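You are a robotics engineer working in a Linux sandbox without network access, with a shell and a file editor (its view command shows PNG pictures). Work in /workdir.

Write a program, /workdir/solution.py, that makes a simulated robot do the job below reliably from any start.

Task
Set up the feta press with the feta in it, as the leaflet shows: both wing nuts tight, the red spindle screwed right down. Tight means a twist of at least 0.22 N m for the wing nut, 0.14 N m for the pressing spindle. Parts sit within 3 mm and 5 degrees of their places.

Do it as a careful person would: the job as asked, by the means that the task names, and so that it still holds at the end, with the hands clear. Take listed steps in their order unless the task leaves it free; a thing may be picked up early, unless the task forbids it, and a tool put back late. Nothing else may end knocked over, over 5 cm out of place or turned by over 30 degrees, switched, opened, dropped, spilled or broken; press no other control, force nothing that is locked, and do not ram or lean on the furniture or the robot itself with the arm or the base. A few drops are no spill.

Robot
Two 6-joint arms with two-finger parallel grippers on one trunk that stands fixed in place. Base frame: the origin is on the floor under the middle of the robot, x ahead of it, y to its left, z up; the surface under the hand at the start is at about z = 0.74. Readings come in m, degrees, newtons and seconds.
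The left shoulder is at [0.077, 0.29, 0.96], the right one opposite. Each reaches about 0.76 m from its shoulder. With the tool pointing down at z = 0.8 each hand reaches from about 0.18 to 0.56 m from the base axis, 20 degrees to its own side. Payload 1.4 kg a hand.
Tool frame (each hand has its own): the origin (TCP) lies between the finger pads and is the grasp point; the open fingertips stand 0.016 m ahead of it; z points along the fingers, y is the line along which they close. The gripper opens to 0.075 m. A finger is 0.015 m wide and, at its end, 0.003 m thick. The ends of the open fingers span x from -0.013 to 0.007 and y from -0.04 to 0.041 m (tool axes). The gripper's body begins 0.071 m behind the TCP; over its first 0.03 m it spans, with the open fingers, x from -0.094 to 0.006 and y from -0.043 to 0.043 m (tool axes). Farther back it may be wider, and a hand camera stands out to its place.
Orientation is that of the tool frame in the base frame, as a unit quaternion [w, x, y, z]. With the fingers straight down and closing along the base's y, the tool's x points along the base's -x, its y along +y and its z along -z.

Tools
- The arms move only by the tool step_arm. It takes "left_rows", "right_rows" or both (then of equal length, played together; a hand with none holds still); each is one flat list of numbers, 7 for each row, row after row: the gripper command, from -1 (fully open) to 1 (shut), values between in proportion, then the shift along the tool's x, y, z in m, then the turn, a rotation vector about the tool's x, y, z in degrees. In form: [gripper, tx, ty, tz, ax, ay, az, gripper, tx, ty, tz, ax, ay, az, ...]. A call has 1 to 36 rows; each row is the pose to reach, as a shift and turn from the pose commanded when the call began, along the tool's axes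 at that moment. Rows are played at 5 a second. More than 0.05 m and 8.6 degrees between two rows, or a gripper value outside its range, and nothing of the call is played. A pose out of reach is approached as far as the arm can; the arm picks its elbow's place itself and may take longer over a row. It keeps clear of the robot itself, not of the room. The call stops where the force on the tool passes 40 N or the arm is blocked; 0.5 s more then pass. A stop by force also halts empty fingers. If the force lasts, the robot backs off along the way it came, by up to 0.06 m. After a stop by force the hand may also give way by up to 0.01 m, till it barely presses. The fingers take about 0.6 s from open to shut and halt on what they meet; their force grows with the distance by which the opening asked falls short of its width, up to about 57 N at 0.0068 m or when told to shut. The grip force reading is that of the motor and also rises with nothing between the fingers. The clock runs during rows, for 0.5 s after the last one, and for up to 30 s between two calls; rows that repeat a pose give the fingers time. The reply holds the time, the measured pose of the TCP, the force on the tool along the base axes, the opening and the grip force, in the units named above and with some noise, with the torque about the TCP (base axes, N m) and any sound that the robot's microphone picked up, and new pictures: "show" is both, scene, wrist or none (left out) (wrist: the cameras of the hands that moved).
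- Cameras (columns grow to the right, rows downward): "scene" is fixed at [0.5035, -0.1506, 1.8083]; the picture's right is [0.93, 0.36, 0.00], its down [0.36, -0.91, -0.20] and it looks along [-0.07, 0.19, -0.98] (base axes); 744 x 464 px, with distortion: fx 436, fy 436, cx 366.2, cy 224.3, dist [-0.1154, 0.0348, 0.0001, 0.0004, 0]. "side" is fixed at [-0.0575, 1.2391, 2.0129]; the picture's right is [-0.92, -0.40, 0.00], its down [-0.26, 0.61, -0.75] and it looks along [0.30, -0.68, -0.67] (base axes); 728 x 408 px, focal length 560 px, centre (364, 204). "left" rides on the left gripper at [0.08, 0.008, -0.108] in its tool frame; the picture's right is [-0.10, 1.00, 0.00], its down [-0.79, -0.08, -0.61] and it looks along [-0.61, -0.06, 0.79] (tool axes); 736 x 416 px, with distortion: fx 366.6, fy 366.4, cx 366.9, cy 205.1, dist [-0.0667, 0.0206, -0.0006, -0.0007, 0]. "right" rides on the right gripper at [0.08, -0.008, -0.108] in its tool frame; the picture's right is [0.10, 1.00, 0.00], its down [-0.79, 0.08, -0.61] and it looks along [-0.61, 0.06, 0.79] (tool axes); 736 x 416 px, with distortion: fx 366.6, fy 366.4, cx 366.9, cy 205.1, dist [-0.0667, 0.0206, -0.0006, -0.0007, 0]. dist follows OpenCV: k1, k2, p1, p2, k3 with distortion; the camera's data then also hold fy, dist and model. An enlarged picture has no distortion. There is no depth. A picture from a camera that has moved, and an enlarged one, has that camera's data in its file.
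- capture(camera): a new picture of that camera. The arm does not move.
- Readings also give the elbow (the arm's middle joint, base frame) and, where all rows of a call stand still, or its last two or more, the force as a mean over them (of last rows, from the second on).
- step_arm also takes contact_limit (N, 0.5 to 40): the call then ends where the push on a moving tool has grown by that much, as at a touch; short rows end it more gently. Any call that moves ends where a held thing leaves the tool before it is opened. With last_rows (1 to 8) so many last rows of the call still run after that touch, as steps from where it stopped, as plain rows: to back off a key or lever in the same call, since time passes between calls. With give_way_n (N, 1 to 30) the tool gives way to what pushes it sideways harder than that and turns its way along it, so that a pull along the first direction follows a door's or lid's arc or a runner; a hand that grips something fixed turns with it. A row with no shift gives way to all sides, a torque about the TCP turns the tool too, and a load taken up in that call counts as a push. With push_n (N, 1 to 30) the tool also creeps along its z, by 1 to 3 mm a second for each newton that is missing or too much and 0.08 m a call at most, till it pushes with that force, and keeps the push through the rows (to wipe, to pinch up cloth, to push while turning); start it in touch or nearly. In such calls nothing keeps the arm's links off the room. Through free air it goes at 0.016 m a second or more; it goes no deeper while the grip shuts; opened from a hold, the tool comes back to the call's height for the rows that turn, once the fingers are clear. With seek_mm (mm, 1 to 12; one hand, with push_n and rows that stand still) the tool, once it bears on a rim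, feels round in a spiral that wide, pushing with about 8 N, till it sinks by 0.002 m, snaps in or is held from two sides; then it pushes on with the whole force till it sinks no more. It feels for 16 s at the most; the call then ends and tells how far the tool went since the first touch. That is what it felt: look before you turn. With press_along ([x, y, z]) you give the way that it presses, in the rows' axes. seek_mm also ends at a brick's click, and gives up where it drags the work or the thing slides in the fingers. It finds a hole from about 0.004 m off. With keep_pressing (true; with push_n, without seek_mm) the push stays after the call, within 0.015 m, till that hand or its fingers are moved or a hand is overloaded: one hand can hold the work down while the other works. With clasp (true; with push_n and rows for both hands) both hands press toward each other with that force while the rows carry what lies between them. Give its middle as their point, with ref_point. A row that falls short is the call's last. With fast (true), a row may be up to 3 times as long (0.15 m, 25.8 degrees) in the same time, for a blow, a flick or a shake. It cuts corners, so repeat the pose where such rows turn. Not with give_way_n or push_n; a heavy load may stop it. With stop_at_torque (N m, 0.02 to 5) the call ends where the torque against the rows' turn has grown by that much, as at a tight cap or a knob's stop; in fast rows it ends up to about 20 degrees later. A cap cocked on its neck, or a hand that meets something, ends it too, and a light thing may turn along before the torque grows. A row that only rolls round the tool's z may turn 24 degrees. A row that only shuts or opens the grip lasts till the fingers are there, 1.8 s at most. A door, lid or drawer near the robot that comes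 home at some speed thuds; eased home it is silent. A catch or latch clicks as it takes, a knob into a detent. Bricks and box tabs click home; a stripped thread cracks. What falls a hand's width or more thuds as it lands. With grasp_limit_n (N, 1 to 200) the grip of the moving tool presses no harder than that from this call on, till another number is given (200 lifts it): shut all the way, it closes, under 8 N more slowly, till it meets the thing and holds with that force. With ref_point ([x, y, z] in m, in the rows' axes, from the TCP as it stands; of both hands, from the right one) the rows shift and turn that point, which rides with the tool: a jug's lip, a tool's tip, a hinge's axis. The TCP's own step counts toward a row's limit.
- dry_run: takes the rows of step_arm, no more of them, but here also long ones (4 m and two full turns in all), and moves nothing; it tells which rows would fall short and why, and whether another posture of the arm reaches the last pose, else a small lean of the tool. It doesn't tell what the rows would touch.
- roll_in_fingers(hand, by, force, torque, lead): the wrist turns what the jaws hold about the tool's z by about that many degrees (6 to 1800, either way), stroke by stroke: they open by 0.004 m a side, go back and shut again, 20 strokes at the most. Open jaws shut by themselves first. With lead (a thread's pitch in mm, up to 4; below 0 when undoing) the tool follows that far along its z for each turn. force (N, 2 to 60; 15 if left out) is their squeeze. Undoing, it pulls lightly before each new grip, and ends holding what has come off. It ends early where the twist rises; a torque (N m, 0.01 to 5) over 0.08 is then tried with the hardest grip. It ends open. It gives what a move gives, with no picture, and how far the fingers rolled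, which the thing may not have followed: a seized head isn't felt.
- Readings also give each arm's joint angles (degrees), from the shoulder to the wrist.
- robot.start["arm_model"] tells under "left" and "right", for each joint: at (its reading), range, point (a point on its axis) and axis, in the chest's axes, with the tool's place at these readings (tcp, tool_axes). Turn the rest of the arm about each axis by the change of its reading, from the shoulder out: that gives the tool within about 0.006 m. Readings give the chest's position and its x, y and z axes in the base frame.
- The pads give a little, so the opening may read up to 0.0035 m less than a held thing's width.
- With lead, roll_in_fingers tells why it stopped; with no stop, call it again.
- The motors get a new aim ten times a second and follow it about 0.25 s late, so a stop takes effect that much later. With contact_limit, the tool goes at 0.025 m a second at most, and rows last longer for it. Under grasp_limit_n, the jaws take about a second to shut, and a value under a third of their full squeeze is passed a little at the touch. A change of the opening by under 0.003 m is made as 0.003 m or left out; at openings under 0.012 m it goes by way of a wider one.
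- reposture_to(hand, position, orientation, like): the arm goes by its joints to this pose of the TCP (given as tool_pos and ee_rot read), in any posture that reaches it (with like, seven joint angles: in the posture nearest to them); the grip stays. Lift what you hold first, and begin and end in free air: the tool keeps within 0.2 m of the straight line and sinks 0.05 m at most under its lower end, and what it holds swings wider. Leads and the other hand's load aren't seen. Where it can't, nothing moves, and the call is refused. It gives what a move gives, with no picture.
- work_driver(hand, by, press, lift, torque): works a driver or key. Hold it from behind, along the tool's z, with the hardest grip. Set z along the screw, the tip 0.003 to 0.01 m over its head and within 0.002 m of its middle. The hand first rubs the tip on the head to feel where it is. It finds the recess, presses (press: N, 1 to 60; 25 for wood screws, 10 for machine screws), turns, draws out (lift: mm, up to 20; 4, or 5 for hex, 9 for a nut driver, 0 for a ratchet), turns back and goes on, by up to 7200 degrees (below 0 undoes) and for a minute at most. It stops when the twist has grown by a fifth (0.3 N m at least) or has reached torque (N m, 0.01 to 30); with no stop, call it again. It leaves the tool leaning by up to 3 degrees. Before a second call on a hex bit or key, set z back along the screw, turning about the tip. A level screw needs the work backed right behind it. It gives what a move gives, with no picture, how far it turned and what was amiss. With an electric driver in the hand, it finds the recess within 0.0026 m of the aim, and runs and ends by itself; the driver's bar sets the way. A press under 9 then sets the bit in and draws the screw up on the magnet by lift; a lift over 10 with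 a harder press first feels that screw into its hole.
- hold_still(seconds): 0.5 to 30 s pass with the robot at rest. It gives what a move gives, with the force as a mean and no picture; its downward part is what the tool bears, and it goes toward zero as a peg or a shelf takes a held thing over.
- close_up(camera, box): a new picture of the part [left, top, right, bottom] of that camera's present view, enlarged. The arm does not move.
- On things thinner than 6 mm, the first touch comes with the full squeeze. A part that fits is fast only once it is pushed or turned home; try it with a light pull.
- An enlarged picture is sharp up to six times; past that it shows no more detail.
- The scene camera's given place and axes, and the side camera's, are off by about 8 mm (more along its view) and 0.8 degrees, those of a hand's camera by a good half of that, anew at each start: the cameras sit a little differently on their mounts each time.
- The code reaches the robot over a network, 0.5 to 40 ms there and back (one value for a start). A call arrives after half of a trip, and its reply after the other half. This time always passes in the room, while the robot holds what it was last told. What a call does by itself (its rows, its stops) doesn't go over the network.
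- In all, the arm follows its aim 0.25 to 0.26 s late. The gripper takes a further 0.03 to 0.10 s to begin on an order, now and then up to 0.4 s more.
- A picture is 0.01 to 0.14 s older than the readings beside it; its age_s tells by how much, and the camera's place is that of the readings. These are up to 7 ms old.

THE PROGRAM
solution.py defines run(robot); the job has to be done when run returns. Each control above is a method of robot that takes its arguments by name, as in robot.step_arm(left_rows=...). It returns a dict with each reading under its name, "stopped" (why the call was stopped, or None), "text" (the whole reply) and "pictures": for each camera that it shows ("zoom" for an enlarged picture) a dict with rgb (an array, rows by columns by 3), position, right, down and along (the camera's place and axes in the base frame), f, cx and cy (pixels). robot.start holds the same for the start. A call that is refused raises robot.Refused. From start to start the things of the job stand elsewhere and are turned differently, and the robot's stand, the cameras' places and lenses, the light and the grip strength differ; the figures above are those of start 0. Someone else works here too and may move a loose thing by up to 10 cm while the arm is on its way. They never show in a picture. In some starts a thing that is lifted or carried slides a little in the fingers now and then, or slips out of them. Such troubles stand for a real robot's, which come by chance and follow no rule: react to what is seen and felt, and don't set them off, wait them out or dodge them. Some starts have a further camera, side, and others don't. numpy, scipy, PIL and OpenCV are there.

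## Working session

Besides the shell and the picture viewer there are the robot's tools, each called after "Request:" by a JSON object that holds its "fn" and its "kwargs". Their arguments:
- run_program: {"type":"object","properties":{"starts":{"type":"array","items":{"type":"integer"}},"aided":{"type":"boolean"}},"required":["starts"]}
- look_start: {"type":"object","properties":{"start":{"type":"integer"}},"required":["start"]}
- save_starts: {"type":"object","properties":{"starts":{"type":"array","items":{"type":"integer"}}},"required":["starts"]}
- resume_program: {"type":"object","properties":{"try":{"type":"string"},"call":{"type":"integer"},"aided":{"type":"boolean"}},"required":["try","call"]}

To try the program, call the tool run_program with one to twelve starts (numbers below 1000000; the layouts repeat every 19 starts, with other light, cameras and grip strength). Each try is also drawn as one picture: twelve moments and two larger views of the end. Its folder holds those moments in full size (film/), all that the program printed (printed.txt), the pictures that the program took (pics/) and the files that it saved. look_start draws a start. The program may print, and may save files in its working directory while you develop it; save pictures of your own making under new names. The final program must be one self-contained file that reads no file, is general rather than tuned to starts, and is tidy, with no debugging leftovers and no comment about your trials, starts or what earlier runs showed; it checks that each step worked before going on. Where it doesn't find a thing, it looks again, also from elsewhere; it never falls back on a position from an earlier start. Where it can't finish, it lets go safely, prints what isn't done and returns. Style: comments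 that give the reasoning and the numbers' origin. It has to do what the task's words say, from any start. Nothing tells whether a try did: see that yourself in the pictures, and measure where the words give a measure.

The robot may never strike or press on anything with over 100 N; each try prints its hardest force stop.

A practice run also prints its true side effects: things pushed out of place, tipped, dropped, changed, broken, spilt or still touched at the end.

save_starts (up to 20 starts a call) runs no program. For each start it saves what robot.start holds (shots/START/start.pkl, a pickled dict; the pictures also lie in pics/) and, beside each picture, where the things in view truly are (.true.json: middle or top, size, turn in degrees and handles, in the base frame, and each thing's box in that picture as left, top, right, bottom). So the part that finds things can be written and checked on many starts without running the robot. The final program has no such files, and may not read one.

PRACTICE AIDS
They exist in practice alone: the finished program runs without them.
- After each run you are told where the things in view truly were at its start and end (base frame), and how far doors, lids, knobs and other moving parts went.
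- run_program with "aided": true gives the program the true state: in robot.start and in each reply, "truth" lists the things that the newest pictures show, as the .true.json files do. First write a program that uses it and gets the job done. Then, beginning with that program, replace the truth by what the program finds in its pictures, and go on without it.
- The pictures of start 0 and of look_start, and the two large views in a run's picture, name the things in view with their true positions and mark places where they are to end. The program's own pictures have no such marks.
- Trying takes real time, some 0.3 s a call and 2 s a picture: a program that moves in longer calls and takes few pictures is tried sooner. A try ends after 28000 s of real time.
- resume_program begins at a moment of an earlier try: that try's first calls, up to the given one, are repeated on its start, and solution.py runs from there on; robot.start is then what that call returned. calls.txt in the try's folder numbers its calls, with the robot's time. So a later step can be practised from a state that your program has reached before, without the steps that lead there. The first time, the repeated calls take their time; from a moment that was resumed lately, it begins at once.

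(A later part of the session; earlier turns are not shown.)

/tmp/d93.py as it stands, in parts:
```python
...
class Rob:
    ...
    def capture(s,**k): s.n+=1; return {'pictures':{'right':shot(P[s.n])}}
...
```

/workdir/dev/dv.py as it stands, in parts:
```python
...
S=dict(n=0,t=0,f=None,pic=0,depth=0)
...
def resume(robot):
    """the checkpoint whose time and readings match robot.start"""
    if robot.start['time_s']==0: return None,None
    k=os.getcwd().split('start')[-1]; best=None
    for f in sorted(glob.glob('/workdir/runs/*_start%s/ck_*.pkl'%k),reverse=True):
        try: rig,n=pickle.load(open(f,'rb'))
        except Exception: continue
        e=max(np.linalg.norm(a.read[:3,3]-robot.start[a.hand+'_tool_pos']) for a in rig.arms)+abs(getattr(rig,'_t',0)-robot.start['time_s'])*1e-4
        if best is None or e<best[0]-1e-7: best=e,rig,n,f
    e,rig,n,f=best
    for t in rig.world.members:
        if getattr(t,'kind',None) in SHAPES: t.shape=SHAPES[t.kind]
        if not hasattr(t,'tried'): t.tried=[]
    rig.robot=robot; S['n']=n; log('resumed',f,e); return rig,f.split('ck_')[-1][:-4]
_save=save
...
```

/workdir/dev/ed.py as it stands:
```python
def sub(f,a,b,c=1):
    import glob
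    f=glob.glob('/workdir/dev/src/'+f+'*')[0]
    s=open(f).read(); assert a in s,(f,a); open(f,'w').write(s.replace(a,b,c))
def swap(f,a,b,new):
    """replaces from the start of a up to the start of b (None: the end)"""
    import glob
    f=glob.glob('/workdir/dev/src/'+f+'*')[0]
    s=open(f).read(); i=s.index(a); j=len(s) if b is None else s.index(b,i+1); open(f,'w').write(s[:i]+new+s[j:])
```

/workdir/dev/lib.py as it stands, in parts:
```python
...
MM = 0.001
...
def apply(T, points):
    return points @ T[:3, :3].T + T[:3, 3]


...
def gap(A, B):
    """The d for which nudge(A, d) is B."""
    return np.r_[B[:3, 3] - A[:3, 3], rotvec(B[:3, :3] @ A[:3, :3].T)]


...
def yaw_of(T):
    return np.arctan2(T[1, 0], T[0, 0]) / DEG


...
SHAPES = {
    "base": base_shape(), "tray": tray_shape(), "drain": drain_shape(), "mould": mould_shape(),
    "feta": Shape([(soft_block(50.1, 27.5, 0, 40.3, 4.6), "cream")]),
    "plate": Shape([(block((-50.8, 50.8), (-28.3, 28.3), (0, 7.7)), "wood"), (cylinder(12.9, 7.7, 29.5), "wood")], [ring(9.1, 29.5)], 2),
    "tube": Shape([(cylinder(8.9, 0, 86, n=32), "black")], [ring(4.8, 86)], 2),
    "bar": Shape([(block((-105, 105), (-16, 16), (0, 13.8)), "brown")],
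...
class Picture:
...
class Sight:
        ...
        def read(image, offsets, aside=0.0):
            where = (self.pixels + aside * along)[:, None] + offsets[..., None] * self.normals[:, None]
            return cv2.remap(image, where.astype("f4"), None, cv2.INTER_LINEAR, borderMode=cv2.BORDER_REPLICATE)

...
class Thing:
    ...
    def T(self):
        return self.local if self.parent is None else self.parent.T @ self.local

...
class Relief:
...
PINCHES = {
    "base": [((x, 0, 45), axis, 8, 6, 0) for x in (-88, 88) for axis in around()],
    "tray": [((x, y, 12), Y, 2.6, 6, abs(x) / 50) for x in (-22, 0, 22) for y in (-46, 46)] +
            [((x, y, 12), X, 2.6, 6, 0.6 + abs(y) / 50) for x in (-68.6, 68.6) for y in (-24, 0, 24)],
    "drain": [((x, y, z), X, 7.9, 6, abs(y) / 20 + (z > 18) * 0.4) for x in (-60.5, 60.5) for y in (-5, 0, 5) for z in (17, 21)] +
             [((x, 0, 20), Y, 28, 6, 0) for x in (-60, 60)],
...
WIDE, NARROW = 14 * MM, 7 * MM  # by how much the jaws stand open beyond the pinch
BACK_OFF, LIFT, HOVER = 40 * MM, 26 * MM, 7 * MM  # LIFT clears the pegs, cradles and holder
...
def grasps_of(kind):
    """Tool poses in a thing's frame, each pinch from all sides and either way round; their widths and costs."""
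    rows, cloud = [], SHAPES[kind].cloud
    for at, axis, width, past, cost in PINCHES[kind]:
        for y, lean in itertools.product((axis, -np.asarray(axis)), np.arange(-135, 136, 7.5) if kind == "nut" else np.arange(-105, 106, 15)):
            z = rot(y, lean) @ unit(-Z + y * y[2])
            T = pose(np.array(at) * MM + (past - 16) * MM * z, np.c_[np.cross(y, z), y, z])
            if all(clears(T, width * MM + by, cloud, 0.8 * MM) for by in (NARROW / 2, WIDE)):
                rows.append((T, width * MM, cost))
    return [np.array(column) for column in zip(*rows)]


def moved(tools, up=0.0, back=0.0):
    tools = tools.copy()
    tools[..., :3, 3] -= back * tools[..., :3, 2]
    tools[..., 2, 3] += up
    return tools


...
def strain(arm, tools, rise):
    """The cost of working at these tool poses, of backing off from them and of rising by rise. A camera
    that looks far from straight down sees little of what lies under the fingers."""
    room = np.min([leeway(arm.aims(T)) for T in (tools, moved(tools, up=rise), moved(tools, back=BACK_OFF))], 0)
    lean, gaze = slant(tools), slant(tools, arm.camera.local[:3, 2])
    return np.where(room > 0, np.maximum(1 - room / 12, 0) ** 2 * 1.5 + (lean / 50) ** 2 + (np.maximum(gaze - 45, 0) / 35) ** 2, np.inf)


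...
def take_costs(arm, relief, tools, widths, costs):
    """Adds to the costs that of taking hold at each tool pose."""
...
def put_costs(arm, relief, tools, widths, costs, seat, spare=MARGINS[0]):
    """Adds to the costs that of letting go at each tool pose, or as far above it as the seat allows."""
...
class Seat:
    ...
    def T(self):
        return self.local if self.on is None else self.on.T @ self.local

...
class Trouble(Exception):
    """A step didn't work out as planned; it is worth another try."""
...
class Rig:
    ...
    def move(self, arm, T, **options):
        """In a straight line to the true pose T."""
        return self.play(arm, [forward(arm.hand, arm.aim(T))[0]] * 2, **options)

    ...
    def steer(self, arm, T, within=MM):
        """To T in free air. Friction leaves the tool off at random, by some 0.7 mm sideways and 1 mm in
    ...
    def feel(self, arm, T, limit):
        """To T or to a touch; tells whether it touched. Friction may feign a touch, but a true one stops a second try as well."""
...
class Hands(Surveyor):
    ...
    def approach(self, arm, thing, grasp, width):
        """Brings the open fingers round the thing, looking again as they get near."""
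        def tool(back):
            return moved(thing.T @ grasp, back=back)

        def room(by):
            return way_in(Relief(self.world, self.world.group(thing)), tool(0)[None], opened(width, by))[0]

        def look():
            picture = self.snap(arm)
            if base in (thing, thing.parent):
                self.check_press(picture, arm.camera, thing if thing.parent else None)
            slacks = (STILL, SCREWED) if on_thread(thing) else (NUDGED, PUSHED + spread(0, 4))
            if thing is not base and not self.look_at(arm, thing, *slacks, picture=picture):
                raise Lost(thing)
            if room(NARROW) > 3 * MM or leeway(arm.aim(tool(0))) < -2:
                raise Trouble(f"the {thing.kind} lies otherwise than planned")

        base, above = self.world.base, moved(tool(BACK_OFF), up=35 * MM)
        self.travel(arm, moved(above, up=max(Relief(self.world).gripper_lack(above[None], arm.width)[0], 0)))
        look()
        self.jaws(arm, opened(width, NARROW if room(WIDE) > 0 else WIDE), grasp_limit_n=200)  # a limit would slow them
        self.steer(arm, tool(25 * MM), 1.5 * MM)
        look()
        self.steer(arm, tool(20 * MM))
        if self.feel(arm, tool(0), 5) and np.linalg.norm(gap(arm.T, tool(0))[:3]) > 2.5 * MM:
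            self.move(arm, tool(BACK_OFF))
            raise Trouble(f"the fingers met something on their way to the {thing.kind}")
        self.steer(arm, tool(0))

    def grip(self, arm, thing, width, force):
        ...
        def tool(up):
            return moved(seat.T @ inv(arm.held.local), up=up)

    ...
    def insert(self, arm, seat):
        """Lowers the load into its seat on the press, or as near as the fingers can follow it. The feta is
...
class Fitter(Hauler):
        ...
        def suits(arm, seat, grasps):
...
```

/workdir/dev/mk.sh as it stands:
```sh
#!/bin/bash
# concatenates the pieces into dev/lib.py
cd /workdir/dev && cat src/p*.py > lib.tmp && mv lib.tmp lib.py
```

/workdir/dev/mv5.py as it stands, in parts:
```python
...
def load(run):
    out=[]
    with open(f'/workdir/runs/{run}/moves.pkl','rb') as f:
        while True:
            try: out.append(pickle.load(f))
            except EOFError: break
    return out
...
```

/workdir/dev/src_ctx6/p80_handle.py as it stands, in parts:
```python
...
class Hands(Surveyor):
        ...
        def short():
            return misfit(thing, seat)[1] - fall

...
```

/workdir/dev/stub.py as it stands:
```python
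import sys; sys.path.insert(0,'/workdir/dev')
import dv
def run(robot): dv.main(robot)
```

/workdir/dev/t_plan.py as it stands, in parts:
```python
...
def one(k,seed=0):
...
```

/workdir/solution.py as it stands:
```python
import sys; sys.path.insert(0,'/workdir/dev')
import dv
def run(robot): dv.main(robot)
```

View /tmp/m.png

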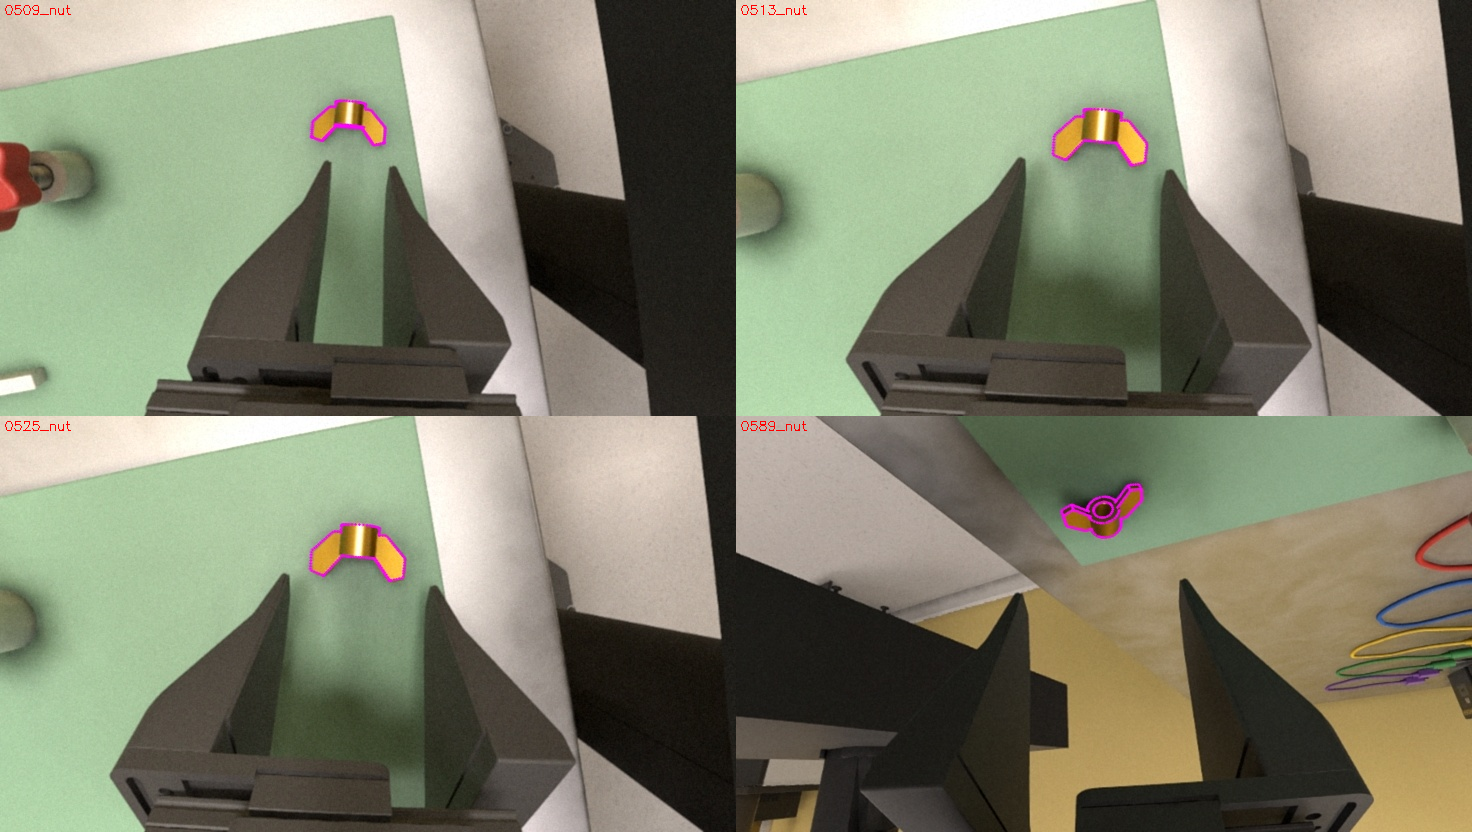

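```bash
cd /workdir/dev; export PYTHONPATH=.:$PYTHONPATH; cat > /tmp/e.py <<'EOF'
from ed import *
sub('p80','''        if self.feel(arm, tool(0), 5) and np.linalg.norm(gap(arm.T, tool(0))[:3]) > 2.5 * MM:
            self.move(arm, tool(BACK_OFF))
            raise Trouble(f"the fingers met something on their way to the {thing.kind}")
        self.steer(arm, tool(0))
''','''        short = gap(tool(0), arm.T)[:3] if self.feel(arm, tool(0), 5) else 0 * Z
        if np.linalg.norm(short) > (5.5 if room(NARROW) > -2 * MM else 2.5) * MM:  # tips that are to skim the ground may meet it early
            self.move(arm, tool(BACK_OFF))
            raise Trouble(f"the fingers met something on their way to the {thing.kind}")
        self.steer(arm, moved(tool(0), up=max(short[2] - MM, 0)))
''')
EOF
python3 /tmp/e.py && ./mk.sh; grep -n "def gap" -A6 lib.py; cat > /tmp/nw.py <<'EOF'
import sys; sys.path.insert(0,'/workdir/dev')
import t_plan
from t_plan import *
np.set_printoptions(suppress=True,precision=2,linewidth=200)
old=t_plan.next_leg
def nl(w,thing,seats,known=()):
    r=old(w,thing,seats,known)
    if r is None:
        g,wd,own=grasps_of(thing.kind); rel=Relief(w,[thing])
        print('NOWAY',thing.kind,'at',thing.T[:3,3]/MM,'z',thing.T[:3,2],'yaw',yaw_of(thing.T),'base',w.base.T[:2,3],yaw_of(w.base.T),'parent',getattr(thing.parent,'hand',None))
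        for a in w.arms.values():
            print(a.hand,'reach',np.isfinite(strain(a,thing.T@g,LIFT)).sum(),'take',np.isfinite(take_costs(a,rel,thing.T@g,wd,own.copy())).sum(),
              'put',sum(np.isfinite(put_costs(a,rel,s.T@g,wd,(s.suits(a,s,g) if s.suits else 0)+np.zeros(len(g)),s)).sum() for s in seats))
        print([(t.kind,(apply(t.T,t.shape.middle)/MM).round().tolist()) for t in w.things if np.linalg.norm(t.T[:2,3]-thing.T[:2,3])<0.13 and t is not thing])
        print('again',[old(w,thing,seats) is not None for _ in range(3)]); sys.exit()
    return r
t_plan.next_leg=nl
one(int(sys.argv[1]),int(sys.argv[2]))
EOF
(python3 /tmp/nw.py 9 1; python3 /tmp/nw.py 1 2) > /tmp/a.txt 2>&1 & python3 /tmp/nw.py 7 2 > /tmp/b.txt 2>&1; wait; cat /tmp/a.txt /tmp/b.txt
```

```text
53:def gap(A, B):
54-    """The d for which nudge(A, d) is B."""
55-    return np.r_[B[:3, 3] - A[:3, 3], rotvec(B[:3, :3] @ A[:3, :3].T)]
56-
57-
58-def shifted(T, by):
59-    return pose(T[:3, 3] + by, T[:3, :3])
NOWAY tray at [653.7  521.24 752.  ] z [0. 0. 1.] yaw 148.87396443799784 base [0.41 0.17] 0.14535472924246928 parent None
left reach 12 take 0 put 20
right reach 0 take 0 put 6
[('tube', [554.0, 524.0, 795.0]), ('peg', [554.0, 524.0, 759.0])]
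again [False, False, False]
NOWAY nut at [ 522.61 -214.47  760.5 ] z [0.73 0.68 0.  ] yaw 133.2331328310271 base [0.36 0.15] -9.501419622461421 parent None
left reach 20 take 0 put 298
right reach 19 take 0 put 0
[('green board', [534.0, -196.0, 746.0]), ('spindle', [572.0, -267.0, 784.0]), ('holder', [572.0, -267.0, 763.0])]
again [False, False, False]
NOWAY spindle at [ 547.05 -187.96  773.16] z [0.93 0.37 0.  ] yaw 111.61410051517305 base [0.38 0.16] -168.0570144293208 parent None
left reach 10 take 0 put 492
right reach 0 take 0 put 72
[('green board', [490.0, -90.0, 746.0])]
again [False, False, False]
```

```bash
cd /workdir/dev; export PYTHONPATH=.:$PYTHONPATH; cat > /tmp/e.py <<'EOF'
from ed import *
sub('p60','''    rows, cloud = [], SHAPES[kind].cloud
''','''    rows, cloud = [], SHAPES[kind].cloud
    most = 150 if kind in ("nut", "tube", "spindle") else 105  # degrees of lean; those may lie with their tops away from the robot
''')
sub('p60','''np.arange(-135, 136, 7.5) if kind == "nut" else np.arange(-105, 106, 15)):''','''np.arange(-most, most + 1, 7.5 if kind == "nut" else 15)):''')
EOF
python3 /tmp/e.py && ./mk.sh; grep -n "^RESTS" -A8 lib.py; python3 -c "
from lib import *
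for k in PINCHES: print(k,len(grasps_of(k)[0]))"
python3 /tmp/nw.py 1 2 > /tmp/a.txt 2>&1 & python3 /tmp/nw.py 7 2 > /tmp/b.txt 2>&1; wait; cat /tmp/a.txt /tmp/b.txt
```

```text
861:RESTS = {kind: [(UPRIGHT, 180)] for kind in SHAPES} | {
862-    "nut": [(ON_SIDE, 360), (UPRIGHT, 180)], "spindle": [(ON_SIDE, 360), (UPRIGHT, 60), (UPSIDE_DOWN, 60)],
863-    "tube": [(UPRIGHT, 0), (ON_SIDE.T, 180)], "holder": [(UPRIGHT, 0)]}
864-# The least share of its edges, and of its surface in its colour, for a fit to count as the thing.
865-CONVINCING = {"tray": (0.55, 0.0), "feta": (0.66, 0.6), "nut": (0.55, 0.45), "spindle": (0.42, 0.65),
866-              "holder": (0.58, 0.55), "white board": (0.3, 0.7), "leaflet": (0.5, 0.7)}
867-WORKPLACE = 0.15, 0.76, -0.5, 0.72  # x and y of all that the arms can reach on the table
868-
869-
base 234
tray 156
drain 262
mould 94
feta 76
plate 242
tube 562
bar 394
nut 328
spindle 336
NOWAY nut at [ 522.61 -214.47  760.5 ] z [0.73 0.68 0.  ] yaw 133.2331328310271 base [0.37 0.14] -20.552726279715287 parent None
left reach 20 take 0 put 270
right reach 25 take 0 put 0
[('green board', [534.0, -196.0, 746.0]), ('spindle', [572.0, -267.0, 784.0]), ('holder', [572.0, -267.0, 763.0])]
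again [False, False, False]
7 2 drag0.421 tra:l15 dra:l0 mou:l0 fet:l0 pla:l30 tub:l15 tub:l15 bar:l50 nut:ll8 nut:rl8 spi:rl60 135s
```

```bash
cd /workdir/dev; cat >> /tmp/nw.py <<'EOF'
EOF
sed -e 's/        print(.again.*/        a=w.arms["right"]; T=thing.T@g; ok=np.isfinite(strain(a,T,LIFT)); [print((x[:3,3]\/MM).round(1),x[:3,2].round(2),x[:3,1].round(2),round(wi\/MM,1),round(way_in(rel,t[None],opened(wi,NARROW))[0]\/MM,1),round(slant(t))) for x,t,wi in zip(g[ok],T[ok],wd[ok])]; print(thing.T); sys.exit()/' /tmp/nw.py > /tmp/nw2.py; python3 /tmp/nw2.py 1 2; grep -n '"nut"' src/p20*
```

```text
NOWAY nut at [ 522.61 -214.47  760.5 ] z [0.73 0.68 0.  ] yaw 133.2331328310271 base [0.36 0.15] -12.926004903617793 parent None
left reach 20 take 0 put 300
right reach 25 take 0 put 0
[('green board', [534.0, -196.0, 746.0]), ('spindle', [572.0, -267.0, 784.0]), ('holder', [572.0, -267.0, 763.0])]
[1.9 5.7 6.1] [-0.15 -0.48  0.87] [ 0.95 -0.31  0.  ] 40.6 32.0 62
[2.3 6.9 7. ] [-0.19 -0.58  0.79] [ 0.95 -0.31  0.  ] 40.6 18.7 55
[2.6 8.1 8. ] [-0.22 -0.67  0.71] [ 0.95 -0.31  0.  ] 40.6 7.6 48
[2.9 9.1 9.2] [-0.25 -0.75  0.61] [ 0.95 -0.31  0.  ] 40.6 7.4 41
[ 3.2  9.9 10.5] [-0.27 -0.82  0.5 ] [ 0.95 -0.31  0.  ] 40.6 7.1 35
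[ 3.4 10.5 11.9] [-0.29 -0.88  0.38] [ 0.95 -0.31  0.  ] 40.6 6.8 29
[ 3.6 11.  13.4] [-0.3  -0.92  0.26] [ 0.95 -0.31  0.  ] 40.6 6.3 23
[ 3.7 11.3 14.9] [-0.31 -0.94  0.13] [ 0.95 -0.31  0.  ] 40.6 5.7 19
[ 3.7 11.4 16.5] [-0.31 -0.95 -0.  ] [ 0.95 -0.31  0.  ] 40.6 5.1 18
[ 3.7 11.3 18.1] [-0.31 -0.94 -0.13] [ 0.95 -0.31  0.  ] 40.6 5.6 19
[0.  6.  6.1] [ 0.   -0.5   0.87] [1. 0. 0.] 41.6 31.8 60
[0.  7.3 7. ] [ 0.   -0.61  0.79] [1. 0. 0.] 41.6 17.8 53
[0.  8.5 8. ] [ 0.   -0.71  0.71] [1. 0. 0.] 41.6 11.7 45
[0.  9.5 9.2] [ 0.   -0.79  0.61] [1. 0. 0.] 41.6 18.5 38
[ 0.  10.4 10.5] [ 0.   -0.87  0.5 ] [1. 0. 0.] 41.6 16.5 30
[ 0.  11.1 11.9] [ 0.   -0.92  0.38] [1. 0. 0.] 41.6 13.4 23
[ 0.  11.6 13.4] [ 0.   -0.97  0.26] [1. 0. 0.] 41.6 11.3 15
[ 0.  11.9 14.9] [ 0.   -0.99  0.13] [1. 0. 0.] 41.6 9.7 8
[-1.9  5.7  6.1] [ 0.15 -0.48  0.87] [0.95 0.31 0.  ] 40.6 34.1 62
[-2.3  6.9  7. ] [ 0.19 -0.58  0.79] [0.95 0.31 0.  ] 40.6 39.6 55
[-2.6  8.1  8. ] [ 0.22 -0.67  0.71] [0.95 0.31 0.  ] 40.6 40.6 48
[-2.9  9.1  9.2] [ 0.25 -0.75  0.61] [0.95 0.31 0.  ] 40.6 36.9 41
[-3.2  9.9 10.5] [ 0.27 -0.82  0.5 ] [0.95 0.31 0.  ] 40.6 36.9 35
[-3.4 10.5 11.9] [ 0.29 -0.88  0.38] [0.95 0.31 0.  ] 40.6 40.1 29
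[-3.6 11.  13.4] [ 0.3  -0.92  0.26] [0.95 0.31 0.  ] 40.6 37.7 23
[[-0.68 -0.    0.73  0.52]
 [ 0.73 -0.    0.68 -0.21]
 [ 0.    1.    0.    0.76]
 [ 0.    0.    0.    1.  ]]
57:    "nut": nut_shape(), "spindle": spindle_shape(),
```

```bash
cd /workdir/dev; python3 - <<'EOF'
s=open('dv.py').read()
s=s.replace("    rig.robot=robot; S['n']=n;","    if 'scene' not in rig.lenses: rig.lenses['scene']=Picture(robot.capture(camera='scene')['pictures']['scene']); n+=1\n    rig.robot=robot; S['n']=n;")
open('dv.py','w').write(s)
EOF
cp stub.py ../solution.py
```

```text
(no output)
```

Request:
{"fn": "resume_program", "kwargs": {"try": "041_start140", "call": 777, "aided": true}}

```text
start 140: the program ran to its end; ended at 1413 s after 151 calls; force stops 0; side effects: none; picture: runs/042_start140/film.png
truly, at the start (base frame, m): press base middle [0.525, 0.189, 0.807], turned -165.0 degrees; drip tray middle [0.63, 0.483, 0.761], turned 0.0 degrees; drain plate middle [0.471, 0.406, 0.766], turned -90.0 degrees; cheese mould middle [0.351, 0.519, 0.779], turned 60.0 degrees; feta block middle [0.528, -0.019, 0.772], turned -86.0 degrees; pressing plate middle [0.325, -0.217, 0.763], turned 98.0 degrees; cross bar middle [0.616, -0.063, 0.769], turned -86.0 degrees; spacer tube middle [0.431, 0.537, 0.795], turned -90.0 degrees; spacer tube middle [0.531, 0.536, 0.795], turned -90.0 degrees; wing nut middle [0.459, -0.072, 0.76], turned -70.0 degrees; wing nut middle [0.391, -0.148, 0.763], turned -86.0 degrees; pressing spindle middle [0.553, -0.111, 0.773], turned 94.0 degrees; white prep board middle [0.481, 0.441, 0.753], turned -90.0 degrees; red lead middle [0.656, -0.36, 0.743]
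truly, at the end (base frame, m): press base middle [0.395, 0.192, 0.807], turned 174.0 degrees; drip tray middle [0.395, 0.193, 0.773], turned -6.0 degrees; drain plate middle [0.395, 0.194, 0.782], turned 174.0 degrees; cheese mould middle [0.394, 0.195, 0.801], turned -6.0 degrees; feta block middle [0.393, 0.195, 0.794], turned -6.0 degrees; pressing plate middle [0.393, 0.195, 0.829], turned 174.0 degrees; cross bar middle [0.395, 0.192, 0.857], turned 174.0 degrees; spacer tube middle [0.308, 0.202, 0.807], turned -155.0 degrees; spacer tube middle [0.482, 0.184, 0.807], turned -126.0 degrees; wing nut middle [0.482, 0.183, 0.875], turned 178.0 degrees; wing nut middle [0.307, 0.202, 0.875], turned 132.0 degrees; pressing spindle middle [0.395, 0.192, 0.876], turned 130.0 degrees
DONE real 456 cpu 53 rss 206
```

Request:
{"fn": "resume_program", "kwargs": {"try": "041_start128", "call": 817, "aided": true}}

```text
start 128: the program ran to its end; ended at 1495 s after 141 calls; force stops 0; side effects: none; picture: runs/043_start128/film.png
truly, at the start (base frame, m): press base middle [0.507, 0.08, 0.807], turned -24.0 degrees; drip tray middle [0.614, 0.296, 0.761], turned -102.0 degrees; drain plate middle [0.495, 0.321, 0.766], turned -102.0 degrees; cheese mould middle [0.369, 0.335, 0.779], turned 105.0 degrees; feta block middle [0.304, -0.283, 0.76], turned -76.0 degrees; pressing plate middle [0.329, -0.127, 0.767], turned 57.0 degrees; cross bar middle [0.615, -0.199, 0.769], turned -82.0 degrees; spacer tube middle [0.482, 0.456, 0.795], turned -102.0 degrees; spacer tube middle [0.58, 0.436, 0.795], turned -102.0 degrees; wing nut middle [0.506, -0.196, 0.76], turned 83.0 degrees; wing nut middle [0.399, -0.255, 0.76], turned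 169.0 degrees; pressing spindle middle [0.562, -0.304, 0.773], turned 108.0 degrees; white prep board middle [0.511, 0.353, 0.753], turned -102.0 degrees; green prep board middle [0.496, -0.215, 0.757], turned -82.0 degrees
truly, at the end (base frame, m): press base middle [0.397, 0.152, 0.807], turned -10.0 degrees; drip tray middle [0.396, 0.152, 0.773], turned 170.0 degrees; drain plate middle [0.395, 0.153, 0.782], turned 170.0 degrees; cheese mould middle [0.395, 0.152, 0.801], turned 171.0 degrees; feta block middle [0.393, 0.153, 0.794], turned -10.0 degrees; pressing plate middle [0.394, 0.153, 0.829], turned -10.0 degrees; cross bar middle [0.396, 0.151, 0.857], turned -10.0 degrees; spacer tube middle [0.484, 0.137, 0.807], turned -174.0 degrees; spacer tube middle [0.31, 0.167, 0.807], turned 64.0 degrees; wing nut middle [0.31, 0.166, 0.875], turned -139.0 degrees; wing nut middle [0.483, 0.137, 0.875], turned 170.0 degrees; pressing spindle middle [0.396, 0.151, 0.876], turned 171.0 degrees
DONE real 570 cpu 58 rss 205
```

```bash
cd /workdir; for r in 041_start140 041_start128 041_start143; do echo == $r; grep -h "TRU\|centre_mould\|END" runs/$r/log.txt | cut -c1-230 | awk 'NR>=3'| sed -e 's/tub.*//' ; done; for r in 042_start140 043_start128; do echo == $r; grep -h "leg \|  aim\|seek_mm\|### stroke\|!!\|scene\|END" runs/$r/log.txt | sed -e 's/  */ /g' | cut -c1-150 | head -42; done
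```

```text
== 041_start140
 159  230.8  TRU tra[-0.0, 1.0, 33.0]+0 dra[0.0, 0.0, 42.0]+0 mou[1.0, 1.0, 61.0]+0
 218  314.8  TRU tra[-0.0, 1.0, 33.0]+0 dra[0.0, 0.0, 42.0]+0 mou[1.0, 1.0, 61.0]+0 fet[2.0, 0.1, 54.0]+1
 256  357.0  TRU tra[-0.0, 1.0, 33.0]+0 dra[0.0, 0.0, 42.0]+0 mou[1.0, 1.0, 61.0]+0 fet[2.0, 0.1, 54.0]+1 pla[2.0, 0.1, 89.0]+0
 256  357.0 >> centre_mould
 290  393.0  TRU tra[-0.0, 1.0, 33.0]+0 dra[0.0, 0.0, 42.0]+0 mou[1.0, 1.0, 61.0]+0 fet[2.0, 0.1, 54.0]+1 pla[2.0, 0.1, 89.0]+0 
 333  442.5  TRU tra[-0.0, 1.0, 33.0]+0 dra[0.0, 0.0, 42.0]+0 mou[1.0, 1.0, 61.0]+0 fet[2.0, 0.1, 54.0]+1 pla[2.0, 0.1, 89.0]+0 
 425  591.0  TRU tra[0.0, 0.0, 33.0]+0 dra[0.0, 0.0, 42.0]+0 mou[1.0, 0.0, 61.0]+0 fet[2.0, 0.1, 54.0]+1 pla[2.0, 0.1, 89.0]+0 bar[1.0, 1.0, 117.0]+0 
 968 1459.6 END dra[0.0, -3.9, 28.0, 0.2] pla[-1.7, 0.4, 74.7, 0.3] 
== 041_start128
 166  224.8  TRU tra[0.0, 0.0, 33.0]+0 dra[-2.0, 1.0, 42.0]+0 mou[-1.0, 1.0, 61.0]+0
 223  303.3  TRU tra[0.0, 0.0, 33.0]+0 dra[-2.0, 1.0, 42.0]+0 mou[-2.0, 1.0, 61.0]+0 fet[-4.0, 1.0, 54.0]-1
 249  330.6  TRU tra[0.0, 0.0, 33.0]+0 dra[-2.0, 1.0, 42.0]+0 mou[-2.0, 1.0, 61.0]+0 fet[-4.0, 1.0, 54.0]-1 pla[-2.0, 2.0, 89.0]-1
 249  330.6 >> centre_mould
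 271  352.3  TRU tra[0.0, 0.0, 33.0]+0 dra[-2.0, 1.0, 42.0]+0 mou[-1.0, 0.0, 61.0]+0 fet[-3.0, 1.0, 54.0]+0 pla[-1.0, 1.0, 89.0]+0
 303  390.2  TRU tra[0.0, 0.0, 33.0]+0 dra[-2.0, 1.0, 42.0]+0 mou[-1.0, 0.0, 61.0]+0 fet[-3.0, 1.0, 54.0]+0 pla[-1.0, 1.0, 89.0]+0 
 338  426.0  TRU tra[0.0, 0.0, 33.0]+0 dra[-2.0, 1.0, 42.0]+0 mou[-1.0, 0.0, 61.0]+0 fet[-3.0, 1.0, 54.0]+0 pla[-1.0, 1.0, 89.0]+0 
 392  526.7  TRU tra[0.0, 0.0, 33.0]+0 dra[-2.0, 1.0, 42.0]+0 mou[-1.0, 0.0, 61.0]+0 fet[-3.0, 1.0, 54.0]+0 pla[-1.0, 1.0, 89.0]+0 bar[-1.0, 0.0, 117.0]+0 
1221 1953.2 END bar[-0.0, 0.1, 110.4, -0.1] dra[1.5, -0.9, 27.8, -0.2] mou[1.1, -0.1, 34.6, 0.1] pla[2.3, -2.2, 74.5, -0.3] 
== 041_start143
 145  216.5  TRU tra[0.9, -0.3, 33.0]+0 dra[0.0, 0.0, 42.0]+0 mou[0.6, -1.3, 61.0]+0
 225  298.5  TRU tra[0.9, -0.3, 33.0]+0 dra[0.0, 0.0, 42.0]+0 mou[-0.3, -0.9, 61.0]+0 fet[-2.2, -0.3, 54.0]+0
 249  325.5  TRU tra[0.9, -0.3, 33.0]+0 dra[0.0, 0.0, 42.0]+0 mou[-0.3, -0.9, 61.0]+0 fet[-2.2, -0.3, 54.0]+0 pla[-1.6, -1.5, 89.0]+0
 249  325.5 >> centre_mould
 275  361.7  TRU tra[0.9, -0.3, 33.0]+0 dra[0.0, 0.0, 42.0]+0 mou[0.3, 0.9, 61.0]+0 fet[-1.3, -0.6, 54.0]+0 pla[-0.9, 0.3, 89.0]+0
 304  394.0  TRU tra[0.9, -0.3, 33.0]+0 dra[0.0, 0.0, 42.0]+0 mou[0.3, 0.9, 61.0]+0 fet[-1.3, -0.6, 54.0]+0 pla[-0.9, 0.3, 89.0]+0 
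 339  434.2  TRU tra[0.9, -0.3, 33.0]+0 dra[0.0, 0.0, 42.0]+0 mou[0.3, 0.9, 61.0]+0 fet[-1.3, -0.6, 54.0]+0 pla[-0.9, 0.3, 89.0]+0 
 368  478.3  TRU tra[0.9, -0.3, 33.0]+0 dra[0.0, 0.0, 42.0]+0 mou[0.3, 0.9, 61.0]+0 fet[-1.3, -0.6, 54.0]+0 pla[-0.9, 0.3, 89.0]+0 bar[-0.9, 0.3, 117.0]+0 
 865 1349.6 END bar[0.5, 0.2, 110.1, -0.2] dra[-0.2, 0.2, 27.8, -0.1] mou[0.2, 0.7, 34.4, -0.5] pla[1.0, 2.4, 75.4, -0.3] 
== 042_start140
 778 0.0 leg spindle right grasp [ 0. 7.8 51.5] z [0.0, -0.87, 0.5] y [1.0, 0.0, 0.0] via [ 362.9 -110.9 773.3] cpu 10.0
 796 1192.2 leg spindle right grasp [-0.1 7.9 50.8] z [0.0, -0.85, 0.53] y [1.0, 0.0, 0.0] via [405. -87.5 773.3] cpu 8.3
 799 1204.1 aim [ 0.3 -0.7 26. -0.8 0.4 -0.3] stray 1.2 infingers [-1.3 -0. -1. 0.1 1.8 -0.1]
 805 1208.2 leg spindle left grasp [ 0. 7.8 60.5] z [0.0, -0.87, -0.5] y [1.0, 0.0, 0.0] direct cpu 9.5
 822 1241.3 leg spindle left grasp [-0.1 7.9 61.1] z [0.0, -0.87, -0.49] y [1.0, 0.01, -0.0] direct cpu 8.9
 826 1256.7 see bar scene f1380 True [0.81 0.84 n321] d [-0.4 -0.3 -0.1 -0. -0. -0.2] sd [0.3 0.2 0.5 0.2 0.2 0.2]
 826 1256.7 see spindle scene f1380 True [0.81 0.99 n90] d [ 0.4 0.4 -0.2 -0.3 -0. 0.4] sd [0.4 0.3 0.6 0.3 0.3 0.4]
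 826 1256.7 aim [-61.6 0.6 26.4 -0.7 0.3 0. ] stray 61.6 infingers [ 0.8 -0. -0. 0.5 1. 0.1]
 830 1258.8 see bar scene f1380 True [0.81 1.00 n160] d [-0.2 0.4 -0.1 -0. 0. -0. ] sd [0.3 0.3 0.5 0.2 0.2 0.2]
 830 1258.8 see spindle scene f1380 True [0.78 1.00 n84] d [ 0.5 0.8 -0.2 -0.2 -0. 0.2] sd [0.4 0.3 0.6 0.3 0.3 0.4]
 830 1258.8 aim [ 2.1 1.2 25.8 -0.1 -0.1 -0. ] stray 2.4 infingers [ 0.8 -0.1 0.1 0.5 1.1 0.1]
 835 1261.1 see bar scene f1380 True [0.80 0.99 n157] d [-0.2 -0.3 -0.1 -0. 0. -0.1] sd [0.3 0.2 0.5 0.2 0.2 0.2]
 835 1261.1 see spindle scene f1380 True [0.78 1.00 n82] d [-0.1 0.2 -0. -0.1 -0.1 0.2] sd [0.3 0.3 0.6 0.3 0.3 0.4]
 835 1261.1 aim [-0.8 -0.4 7. 0.2 0.1 -0.2] stray 1.0 infingers [ 0.9 -0.1 -0.1 0.6 1.1 0.2]
 842 1265.2 see bar scene f1380 True [0.80 1.00 n155] d [-0.4 -0.1 -0.1 -0. 0. -0.1] sd [0.3 0.2 0.5 0.2 0.1 0.2]
 842 1265.2 see spindle scene f1380 True [0.78 0.98 n81] d [ 0.1 0.2 -0. -0. -0.1 0.2] sd [0.3 0.3 0.6 0.3 0.3 0.4]
 842 1265.2 aim [ 0.9 0.6 8.6 -0. -0.2 0. ] stray 1.0 infingers [ 0.7 -0.1 0.1 0.7 1. 0.3]
 847 1267.9 see bar scene f1391 True [0.78 0.99 n154] d [ 0.2 -0.7 -0.1 -0. -0. -0.5] sd [0.3 0.2 0.5 0.2 0.1 0.2]
 847 1267.9 see spindle scene f1391 True [0.71 1.00 n82] d [-0.4 -0.2 0. -0. -0.1 0. ] sd [0.3 0.3 0.5 0.3 0.3 0.4]
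 847 1267.9 aim [ 0. 0.2 -4.8 -0.2 0. -0.3] stray 0.5 infingers [ 1.4 -0.2 -1. 0.9 2. 0.2]
 848 1274.0 ### stroke roll -82..113 lean 62 z 36.0 False
 851 1274.0 see bar scene f1380 True [0.80 0.95 n287] d [ 1.2 1. -0.2 0. -0. -0.1] sd [0.3 0.2 0.5 0.2 0.1 0.1]
 851 1274.0 see spindle scene f1380 True [0.78 1.00 n95] d [ 0.1 1. 0.1 -0.1 0. 0.7] sd [0.3 0.4 0.5 0.4 0.3 0.4]
 851 1274.0 aim [ 0.4 0.7 -6. 0.2 0.6 -143.3] stray 45.4 infingers [ 2.1 0.2 -2. 0.4 2.7 0.3]
 867 1300.7 ### stroke roll -67..111 lean 1 z 67.3 False
 874 1315.3 ### stroke roll -56..110 lean 1 z 67.5 False
 881 1329.8 ### stroke roll -58..108 lean 0 z 67.9 False
 888 1344.6 ### stroke roll -59..113 lean 1 z 67.7 False
 895 1359.1 ### stroke roll -55..112 lean 0 z 67.7 False
 902 1374.1 ### stroke roll -55..110 lean 1 z 67.6 False
 909 1388.4 ### stroke roll -57..109 lean 1 z 66.9 False
 916 1398.3 ### stroke roll -58..-37 lean 0 z 67.5 True
 923 1405.5 ### stroke roll -93..-86 lean 0 z 67.5 True
 928 1412.5 END dra[0.0, -3.9, 27.9, 0.2] pla[-1.7, 0.4, 74.7, 0.3] tub[87.8, 0.6, 24.6, -30.0] tub[-87.9, 0.3, 24.7, -60.1] spi[0.1, -0.1, 103.7, -43
== 043_start128
 818 0.0 leg spindle right grasp [ 0. 8.7 53.7] z [0.0, -0.97, 0.26] y [1.0, 0.0, 0.0] via [ 512.3 -262.5 773.2] cpu 12.7
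 833 1271.2 leg spindle right grasp [-0. 7. 53.7] z [-0.0, -0.96, 0.27] y [1.0, -0.01, -0.01] via [ 512.3 -262.5 773.2] cpu 13.7
 835 1291.0 aim [-0.1 0.4 28.7 0.1 -0.3 0.5] stray 0.7 infingers [-0.4 0.4 -2.2 -0.2 0.6 0.5]
 841 1295.1 leg spindle right grasp [ 0. 6.4 62.4] z [0.0, -0.71, -0.71] y [1.0, 0.0, 0.0] direct cpu 5.7
 858 1316.4 leg spindle right grasp [-0. 6.9 62.5] z [0.0, -0.7, -0.72] y [1.0, 0.0, -0.0] direct cpu 5.7
 863 1332.8 see bar scene f1723 True [0.76 0.86 n207] d [ 0.6 -0.2 -0. -0. 0. 0.2] sd [0.3 0.3 0.5 0.2 0.2 0.2]
 863 1332.8 aim [-42.5 -46.9 23.3 -1.5 -0.2 0.5] stray 63.3 infingers [ 0.4 -0.2 -0.7 0. 0.4 -0.1]
 867 1335.3 see bar scene f1723 True [0.68 0.89 n101] d [ 0.1 0. -0.2 -0. -0. 0. ] sd [0.2 0.2 0.5 0.2 0.2 0.1]
 867 1335.3 aim [ 2.9 -0.4 28.9 -0.3 -0.8 0.3] stray 3.0 infingers [ 1. -0.1 -1.5 -0.1 0.8 -0.1]
 873 1338.5 see bar scene f1723 True [0.71 0.90 n107] d [ 0.1 -0.1 -0.1 -0. -0. 0. ] sd [0.2 0.2 0.5 0.2 0.2 0.1]
 873 1338.5 aim [-0.1 -0.2 6.3 0. 0. -0. ] stray 0.2 infingers [ 1.2 -0.1 -1.9 -0.2 0.9 -0.2]
 878 1341.5 see bar scene f1723 True [0.80 0.96 n114] d [ 1.1 -0.5 -0.2 -0. -0. -0.1] sd [0.2 0.2 0.4 0.2 0.2 0.1]
 878 1341.5 aim [-0.6 -2. -3.5 0.2 0.1 0.7] stray 2.5 infingers [ 1.3 -0.2 -1.9 -0.1 0.8 -0.2]
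 879 1346.1 ### stroke roll -32..61 lean 46 z 46.9 False
 882 1346.1 see bar scene f1723 True [0.84 1.00 n193] d [-0.7 0.2 -0.1 -0. -0. -0. ] sd [0.2 0.2 0.4 0.2 0.2 0.2]
 882 1346.1 aim [ -2.6 -0.3 -4.7 -0.6 -0.2 -95.4] stray 37.1 infingers [ 2.3 -0.2 -3.1 -0.1 2. -0.1]
 897 1377.7 ### stroke roll -101..90 lean 1 z 66.1 False
 907 1396.8 ### stroke roll -76..115 lean 1 z 66.6 False
 915 1415.1 ### stroke roll -111..80 lean 1 z 66.4 False
 923 1431.5 ### stroke roll -86..104 lean 1 z 67.8 False
 930 1446.5 ### stroke roll -62..109 lean 1 z 67.8 False
 937 1461.7 ### stroke roll -58..116 lean 1 z 67.9 False
 945 1478.3 ### stroke roll -111..32 lean 1 z 67.3 True
 953 1487.3 ### stroke roll -77..-69 lean 1 z 66.6 True
 958 1494.8 END bar[0.2, 0.3, 110.6, -0.1] dra[1.5, -0.9, 27.7, -0.2] mou[1.1, -0.3, 34.5, 0.1] pla[2.3, -2.2, 74.5, -0.3] tub[88.2, -0.6, 24.5, -0.3]
```

```bash
cd /workdir; ls runs/041_start140 runs/041_start140/pics | head -40; cd dev; python3 - <<'EOF'
import glob,pickle,sys
import dv
from lib import *
for r in sorted(glob.glob('/workdir/runs/041*')):
    out=[]
    for n in ('bar','nut1','nut-1','spindle'):
        try: R,c=pickle.load(open(f'{r}/ck_{n}.pkl','rb'))
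        except Exception as e: continue
        w=R.world
        out.append(n+' '+' '.join('%s(%.1f,%.1f)'%(t.kind[0],*(t.local[:2,3]/MM)) for t in w.things if t.kind in('drain','mould') and t.parent is w.base)+' B(%.0f,%.0f,%.0f)'%(*(w.base.T[:2,3]/MM),yaw_of(w.base.T)))
    print(r[-3:],' | '.join(out))
EOF
```

```text
runs/041_start140:
calls.txt
ck_bar.pkl
ck_drain.pkl
ck_feta.pkl
ck_mould.pkl
ck_nut-1.pkl
ck_nut1.pkl
ck_plate.pkl
ck_spindle.pkl
ck_tray.pkl
ck_tube-1.pkl
ck_tube1.pkl
film
film.png
log.txt
moves.pkl
ov
pics
printed.txt
solution.py

runs/041_start140/pics:
000_left.json
000_left.png
000_right.json
000_right.png
000_scene.json
000_scene.png
000_side.json
000_side.png
004_scene.json
004_scene.png
005_zoom.json
005_zoom.png
006_zoom.json
006_zoom.png
007_zoom.json
007_zoom.png
008_zoom.json
128 bar d(1.5,-0.9) m(0.6,-0.4) B(390,148,-180) | nut1 d(1.5,-0.9) m(0.6,-0.4) B(390,149,-180) | nut-1 d(1.5,-0.9) m(0.7,-0.3) B(389,148,-180) | spindle d(1.5,-0.9) m(0.9,-0.3) B(390,148,180)
129 bar d(-0.0,-0.3) m(-0.7,0.1) B(395,158,164) | nut1 d(-0.0,-0.3) m(-0.7,0.2) B(394,158,164) | nut-1 d(-0.0,-0.3) m(-0.5,-0.0) B(394,158,164)
132 bar d(-0.2,0.6) m(0.3,-0.3) B(299,-12,-12) | nut1 d(-0.2,0.6) m(0.2,-0.3) B(300,-12,-12) | nut-1 d(-0.2,0.6) m(0.2,-0.4) B(300,-11,-12) | spindle d(-0.2,0.6) m(0.2,-0.4) B(299,-9,-13)
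135 bar d(-0.5,1.1) m(-0.3,-0.2) B(349,77,7) | nut1 d(-0.5,1.1) m(-0.3,-0.1) B(349,77,7) | nut-1 d(-0.5,1.1) m(-0.4,0.4) B(351,81,7) | spindle d(-0.5,1.1) m(-0.3,0.9) B(348,84,7)
137 bar d(1.4,-0.9) m(0.4,-0.7) B(368,182,176) | nut1 d(1.4,-0.9) m(0.4,-0.6) B(368,183,177) | nut-1 d(1.4,-0.9) m(0.4,-0.5) B(367,182,177) | spindle d(1.4,-0.9) m(0.4,-0.5) B(368,181,176)
138 bar d(-0.5,1.0) m(-0.1,0.3) B(365,113,17) | nut1 d(-0.5,1.0) m(-0.1,0.4) B(365,113,17) | nut-1 d(-0.5,1.0) m(-0.2,0.2) B(368,110,15) | spindle d(-0.5,1.0) m(-0.2,-0.2) B(367,109,16)
140 bar d(0.1,-3.9) m(-1.0,-0.2) B(384,185,-1) | nut1 d(0.1,-3.9) m(-1.0,-0.2) B(384,186,-1) | nut-1 d(0.1,-3.9) m(-1.0,0.3) B(385,187,-2) | spindle d(0.1,-3.9) m(-1.1,1.5) B(385,187,-2)
141 bar d(-0.2,0.2) m(-0.6,0.8) B(374,215,27) | nut1 d(-0.2,0.2) m(-0.5,0.8) B(375,216,27) | nut-1 d(-0.2,0.2) m(-0.7,0.7) B(375,216,26) | spindle d(-0.2,0.2) m(-0.8,0.7) B(375,214,27)
143 bar d(-0.2,0.2) m(0.1,-0.5) B(340,76,-160) | nut1 d(-0.2,0.2) m(0.1,-0.6) B(341,77,-160) | nut-1 d(-0.2,0.2) m(0.0,-0.6) B(339,78,-161) | spindle d(-0.2,0.2) m(0.2,0.2) B(341,76,-161)
145 bar d(1.0,-0.7) m(-0.1,0.1) B(362,141,173) | nut1 d(1.0,-0.7) m(0.0,0.1) B(362,141,173) | nut-1 d(1.0,-0.7) m(0.0,0.1) B(361,140,173) | spindle d(1.0,-0.7) m(-0.1,0.1) B(363,138,171)
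```

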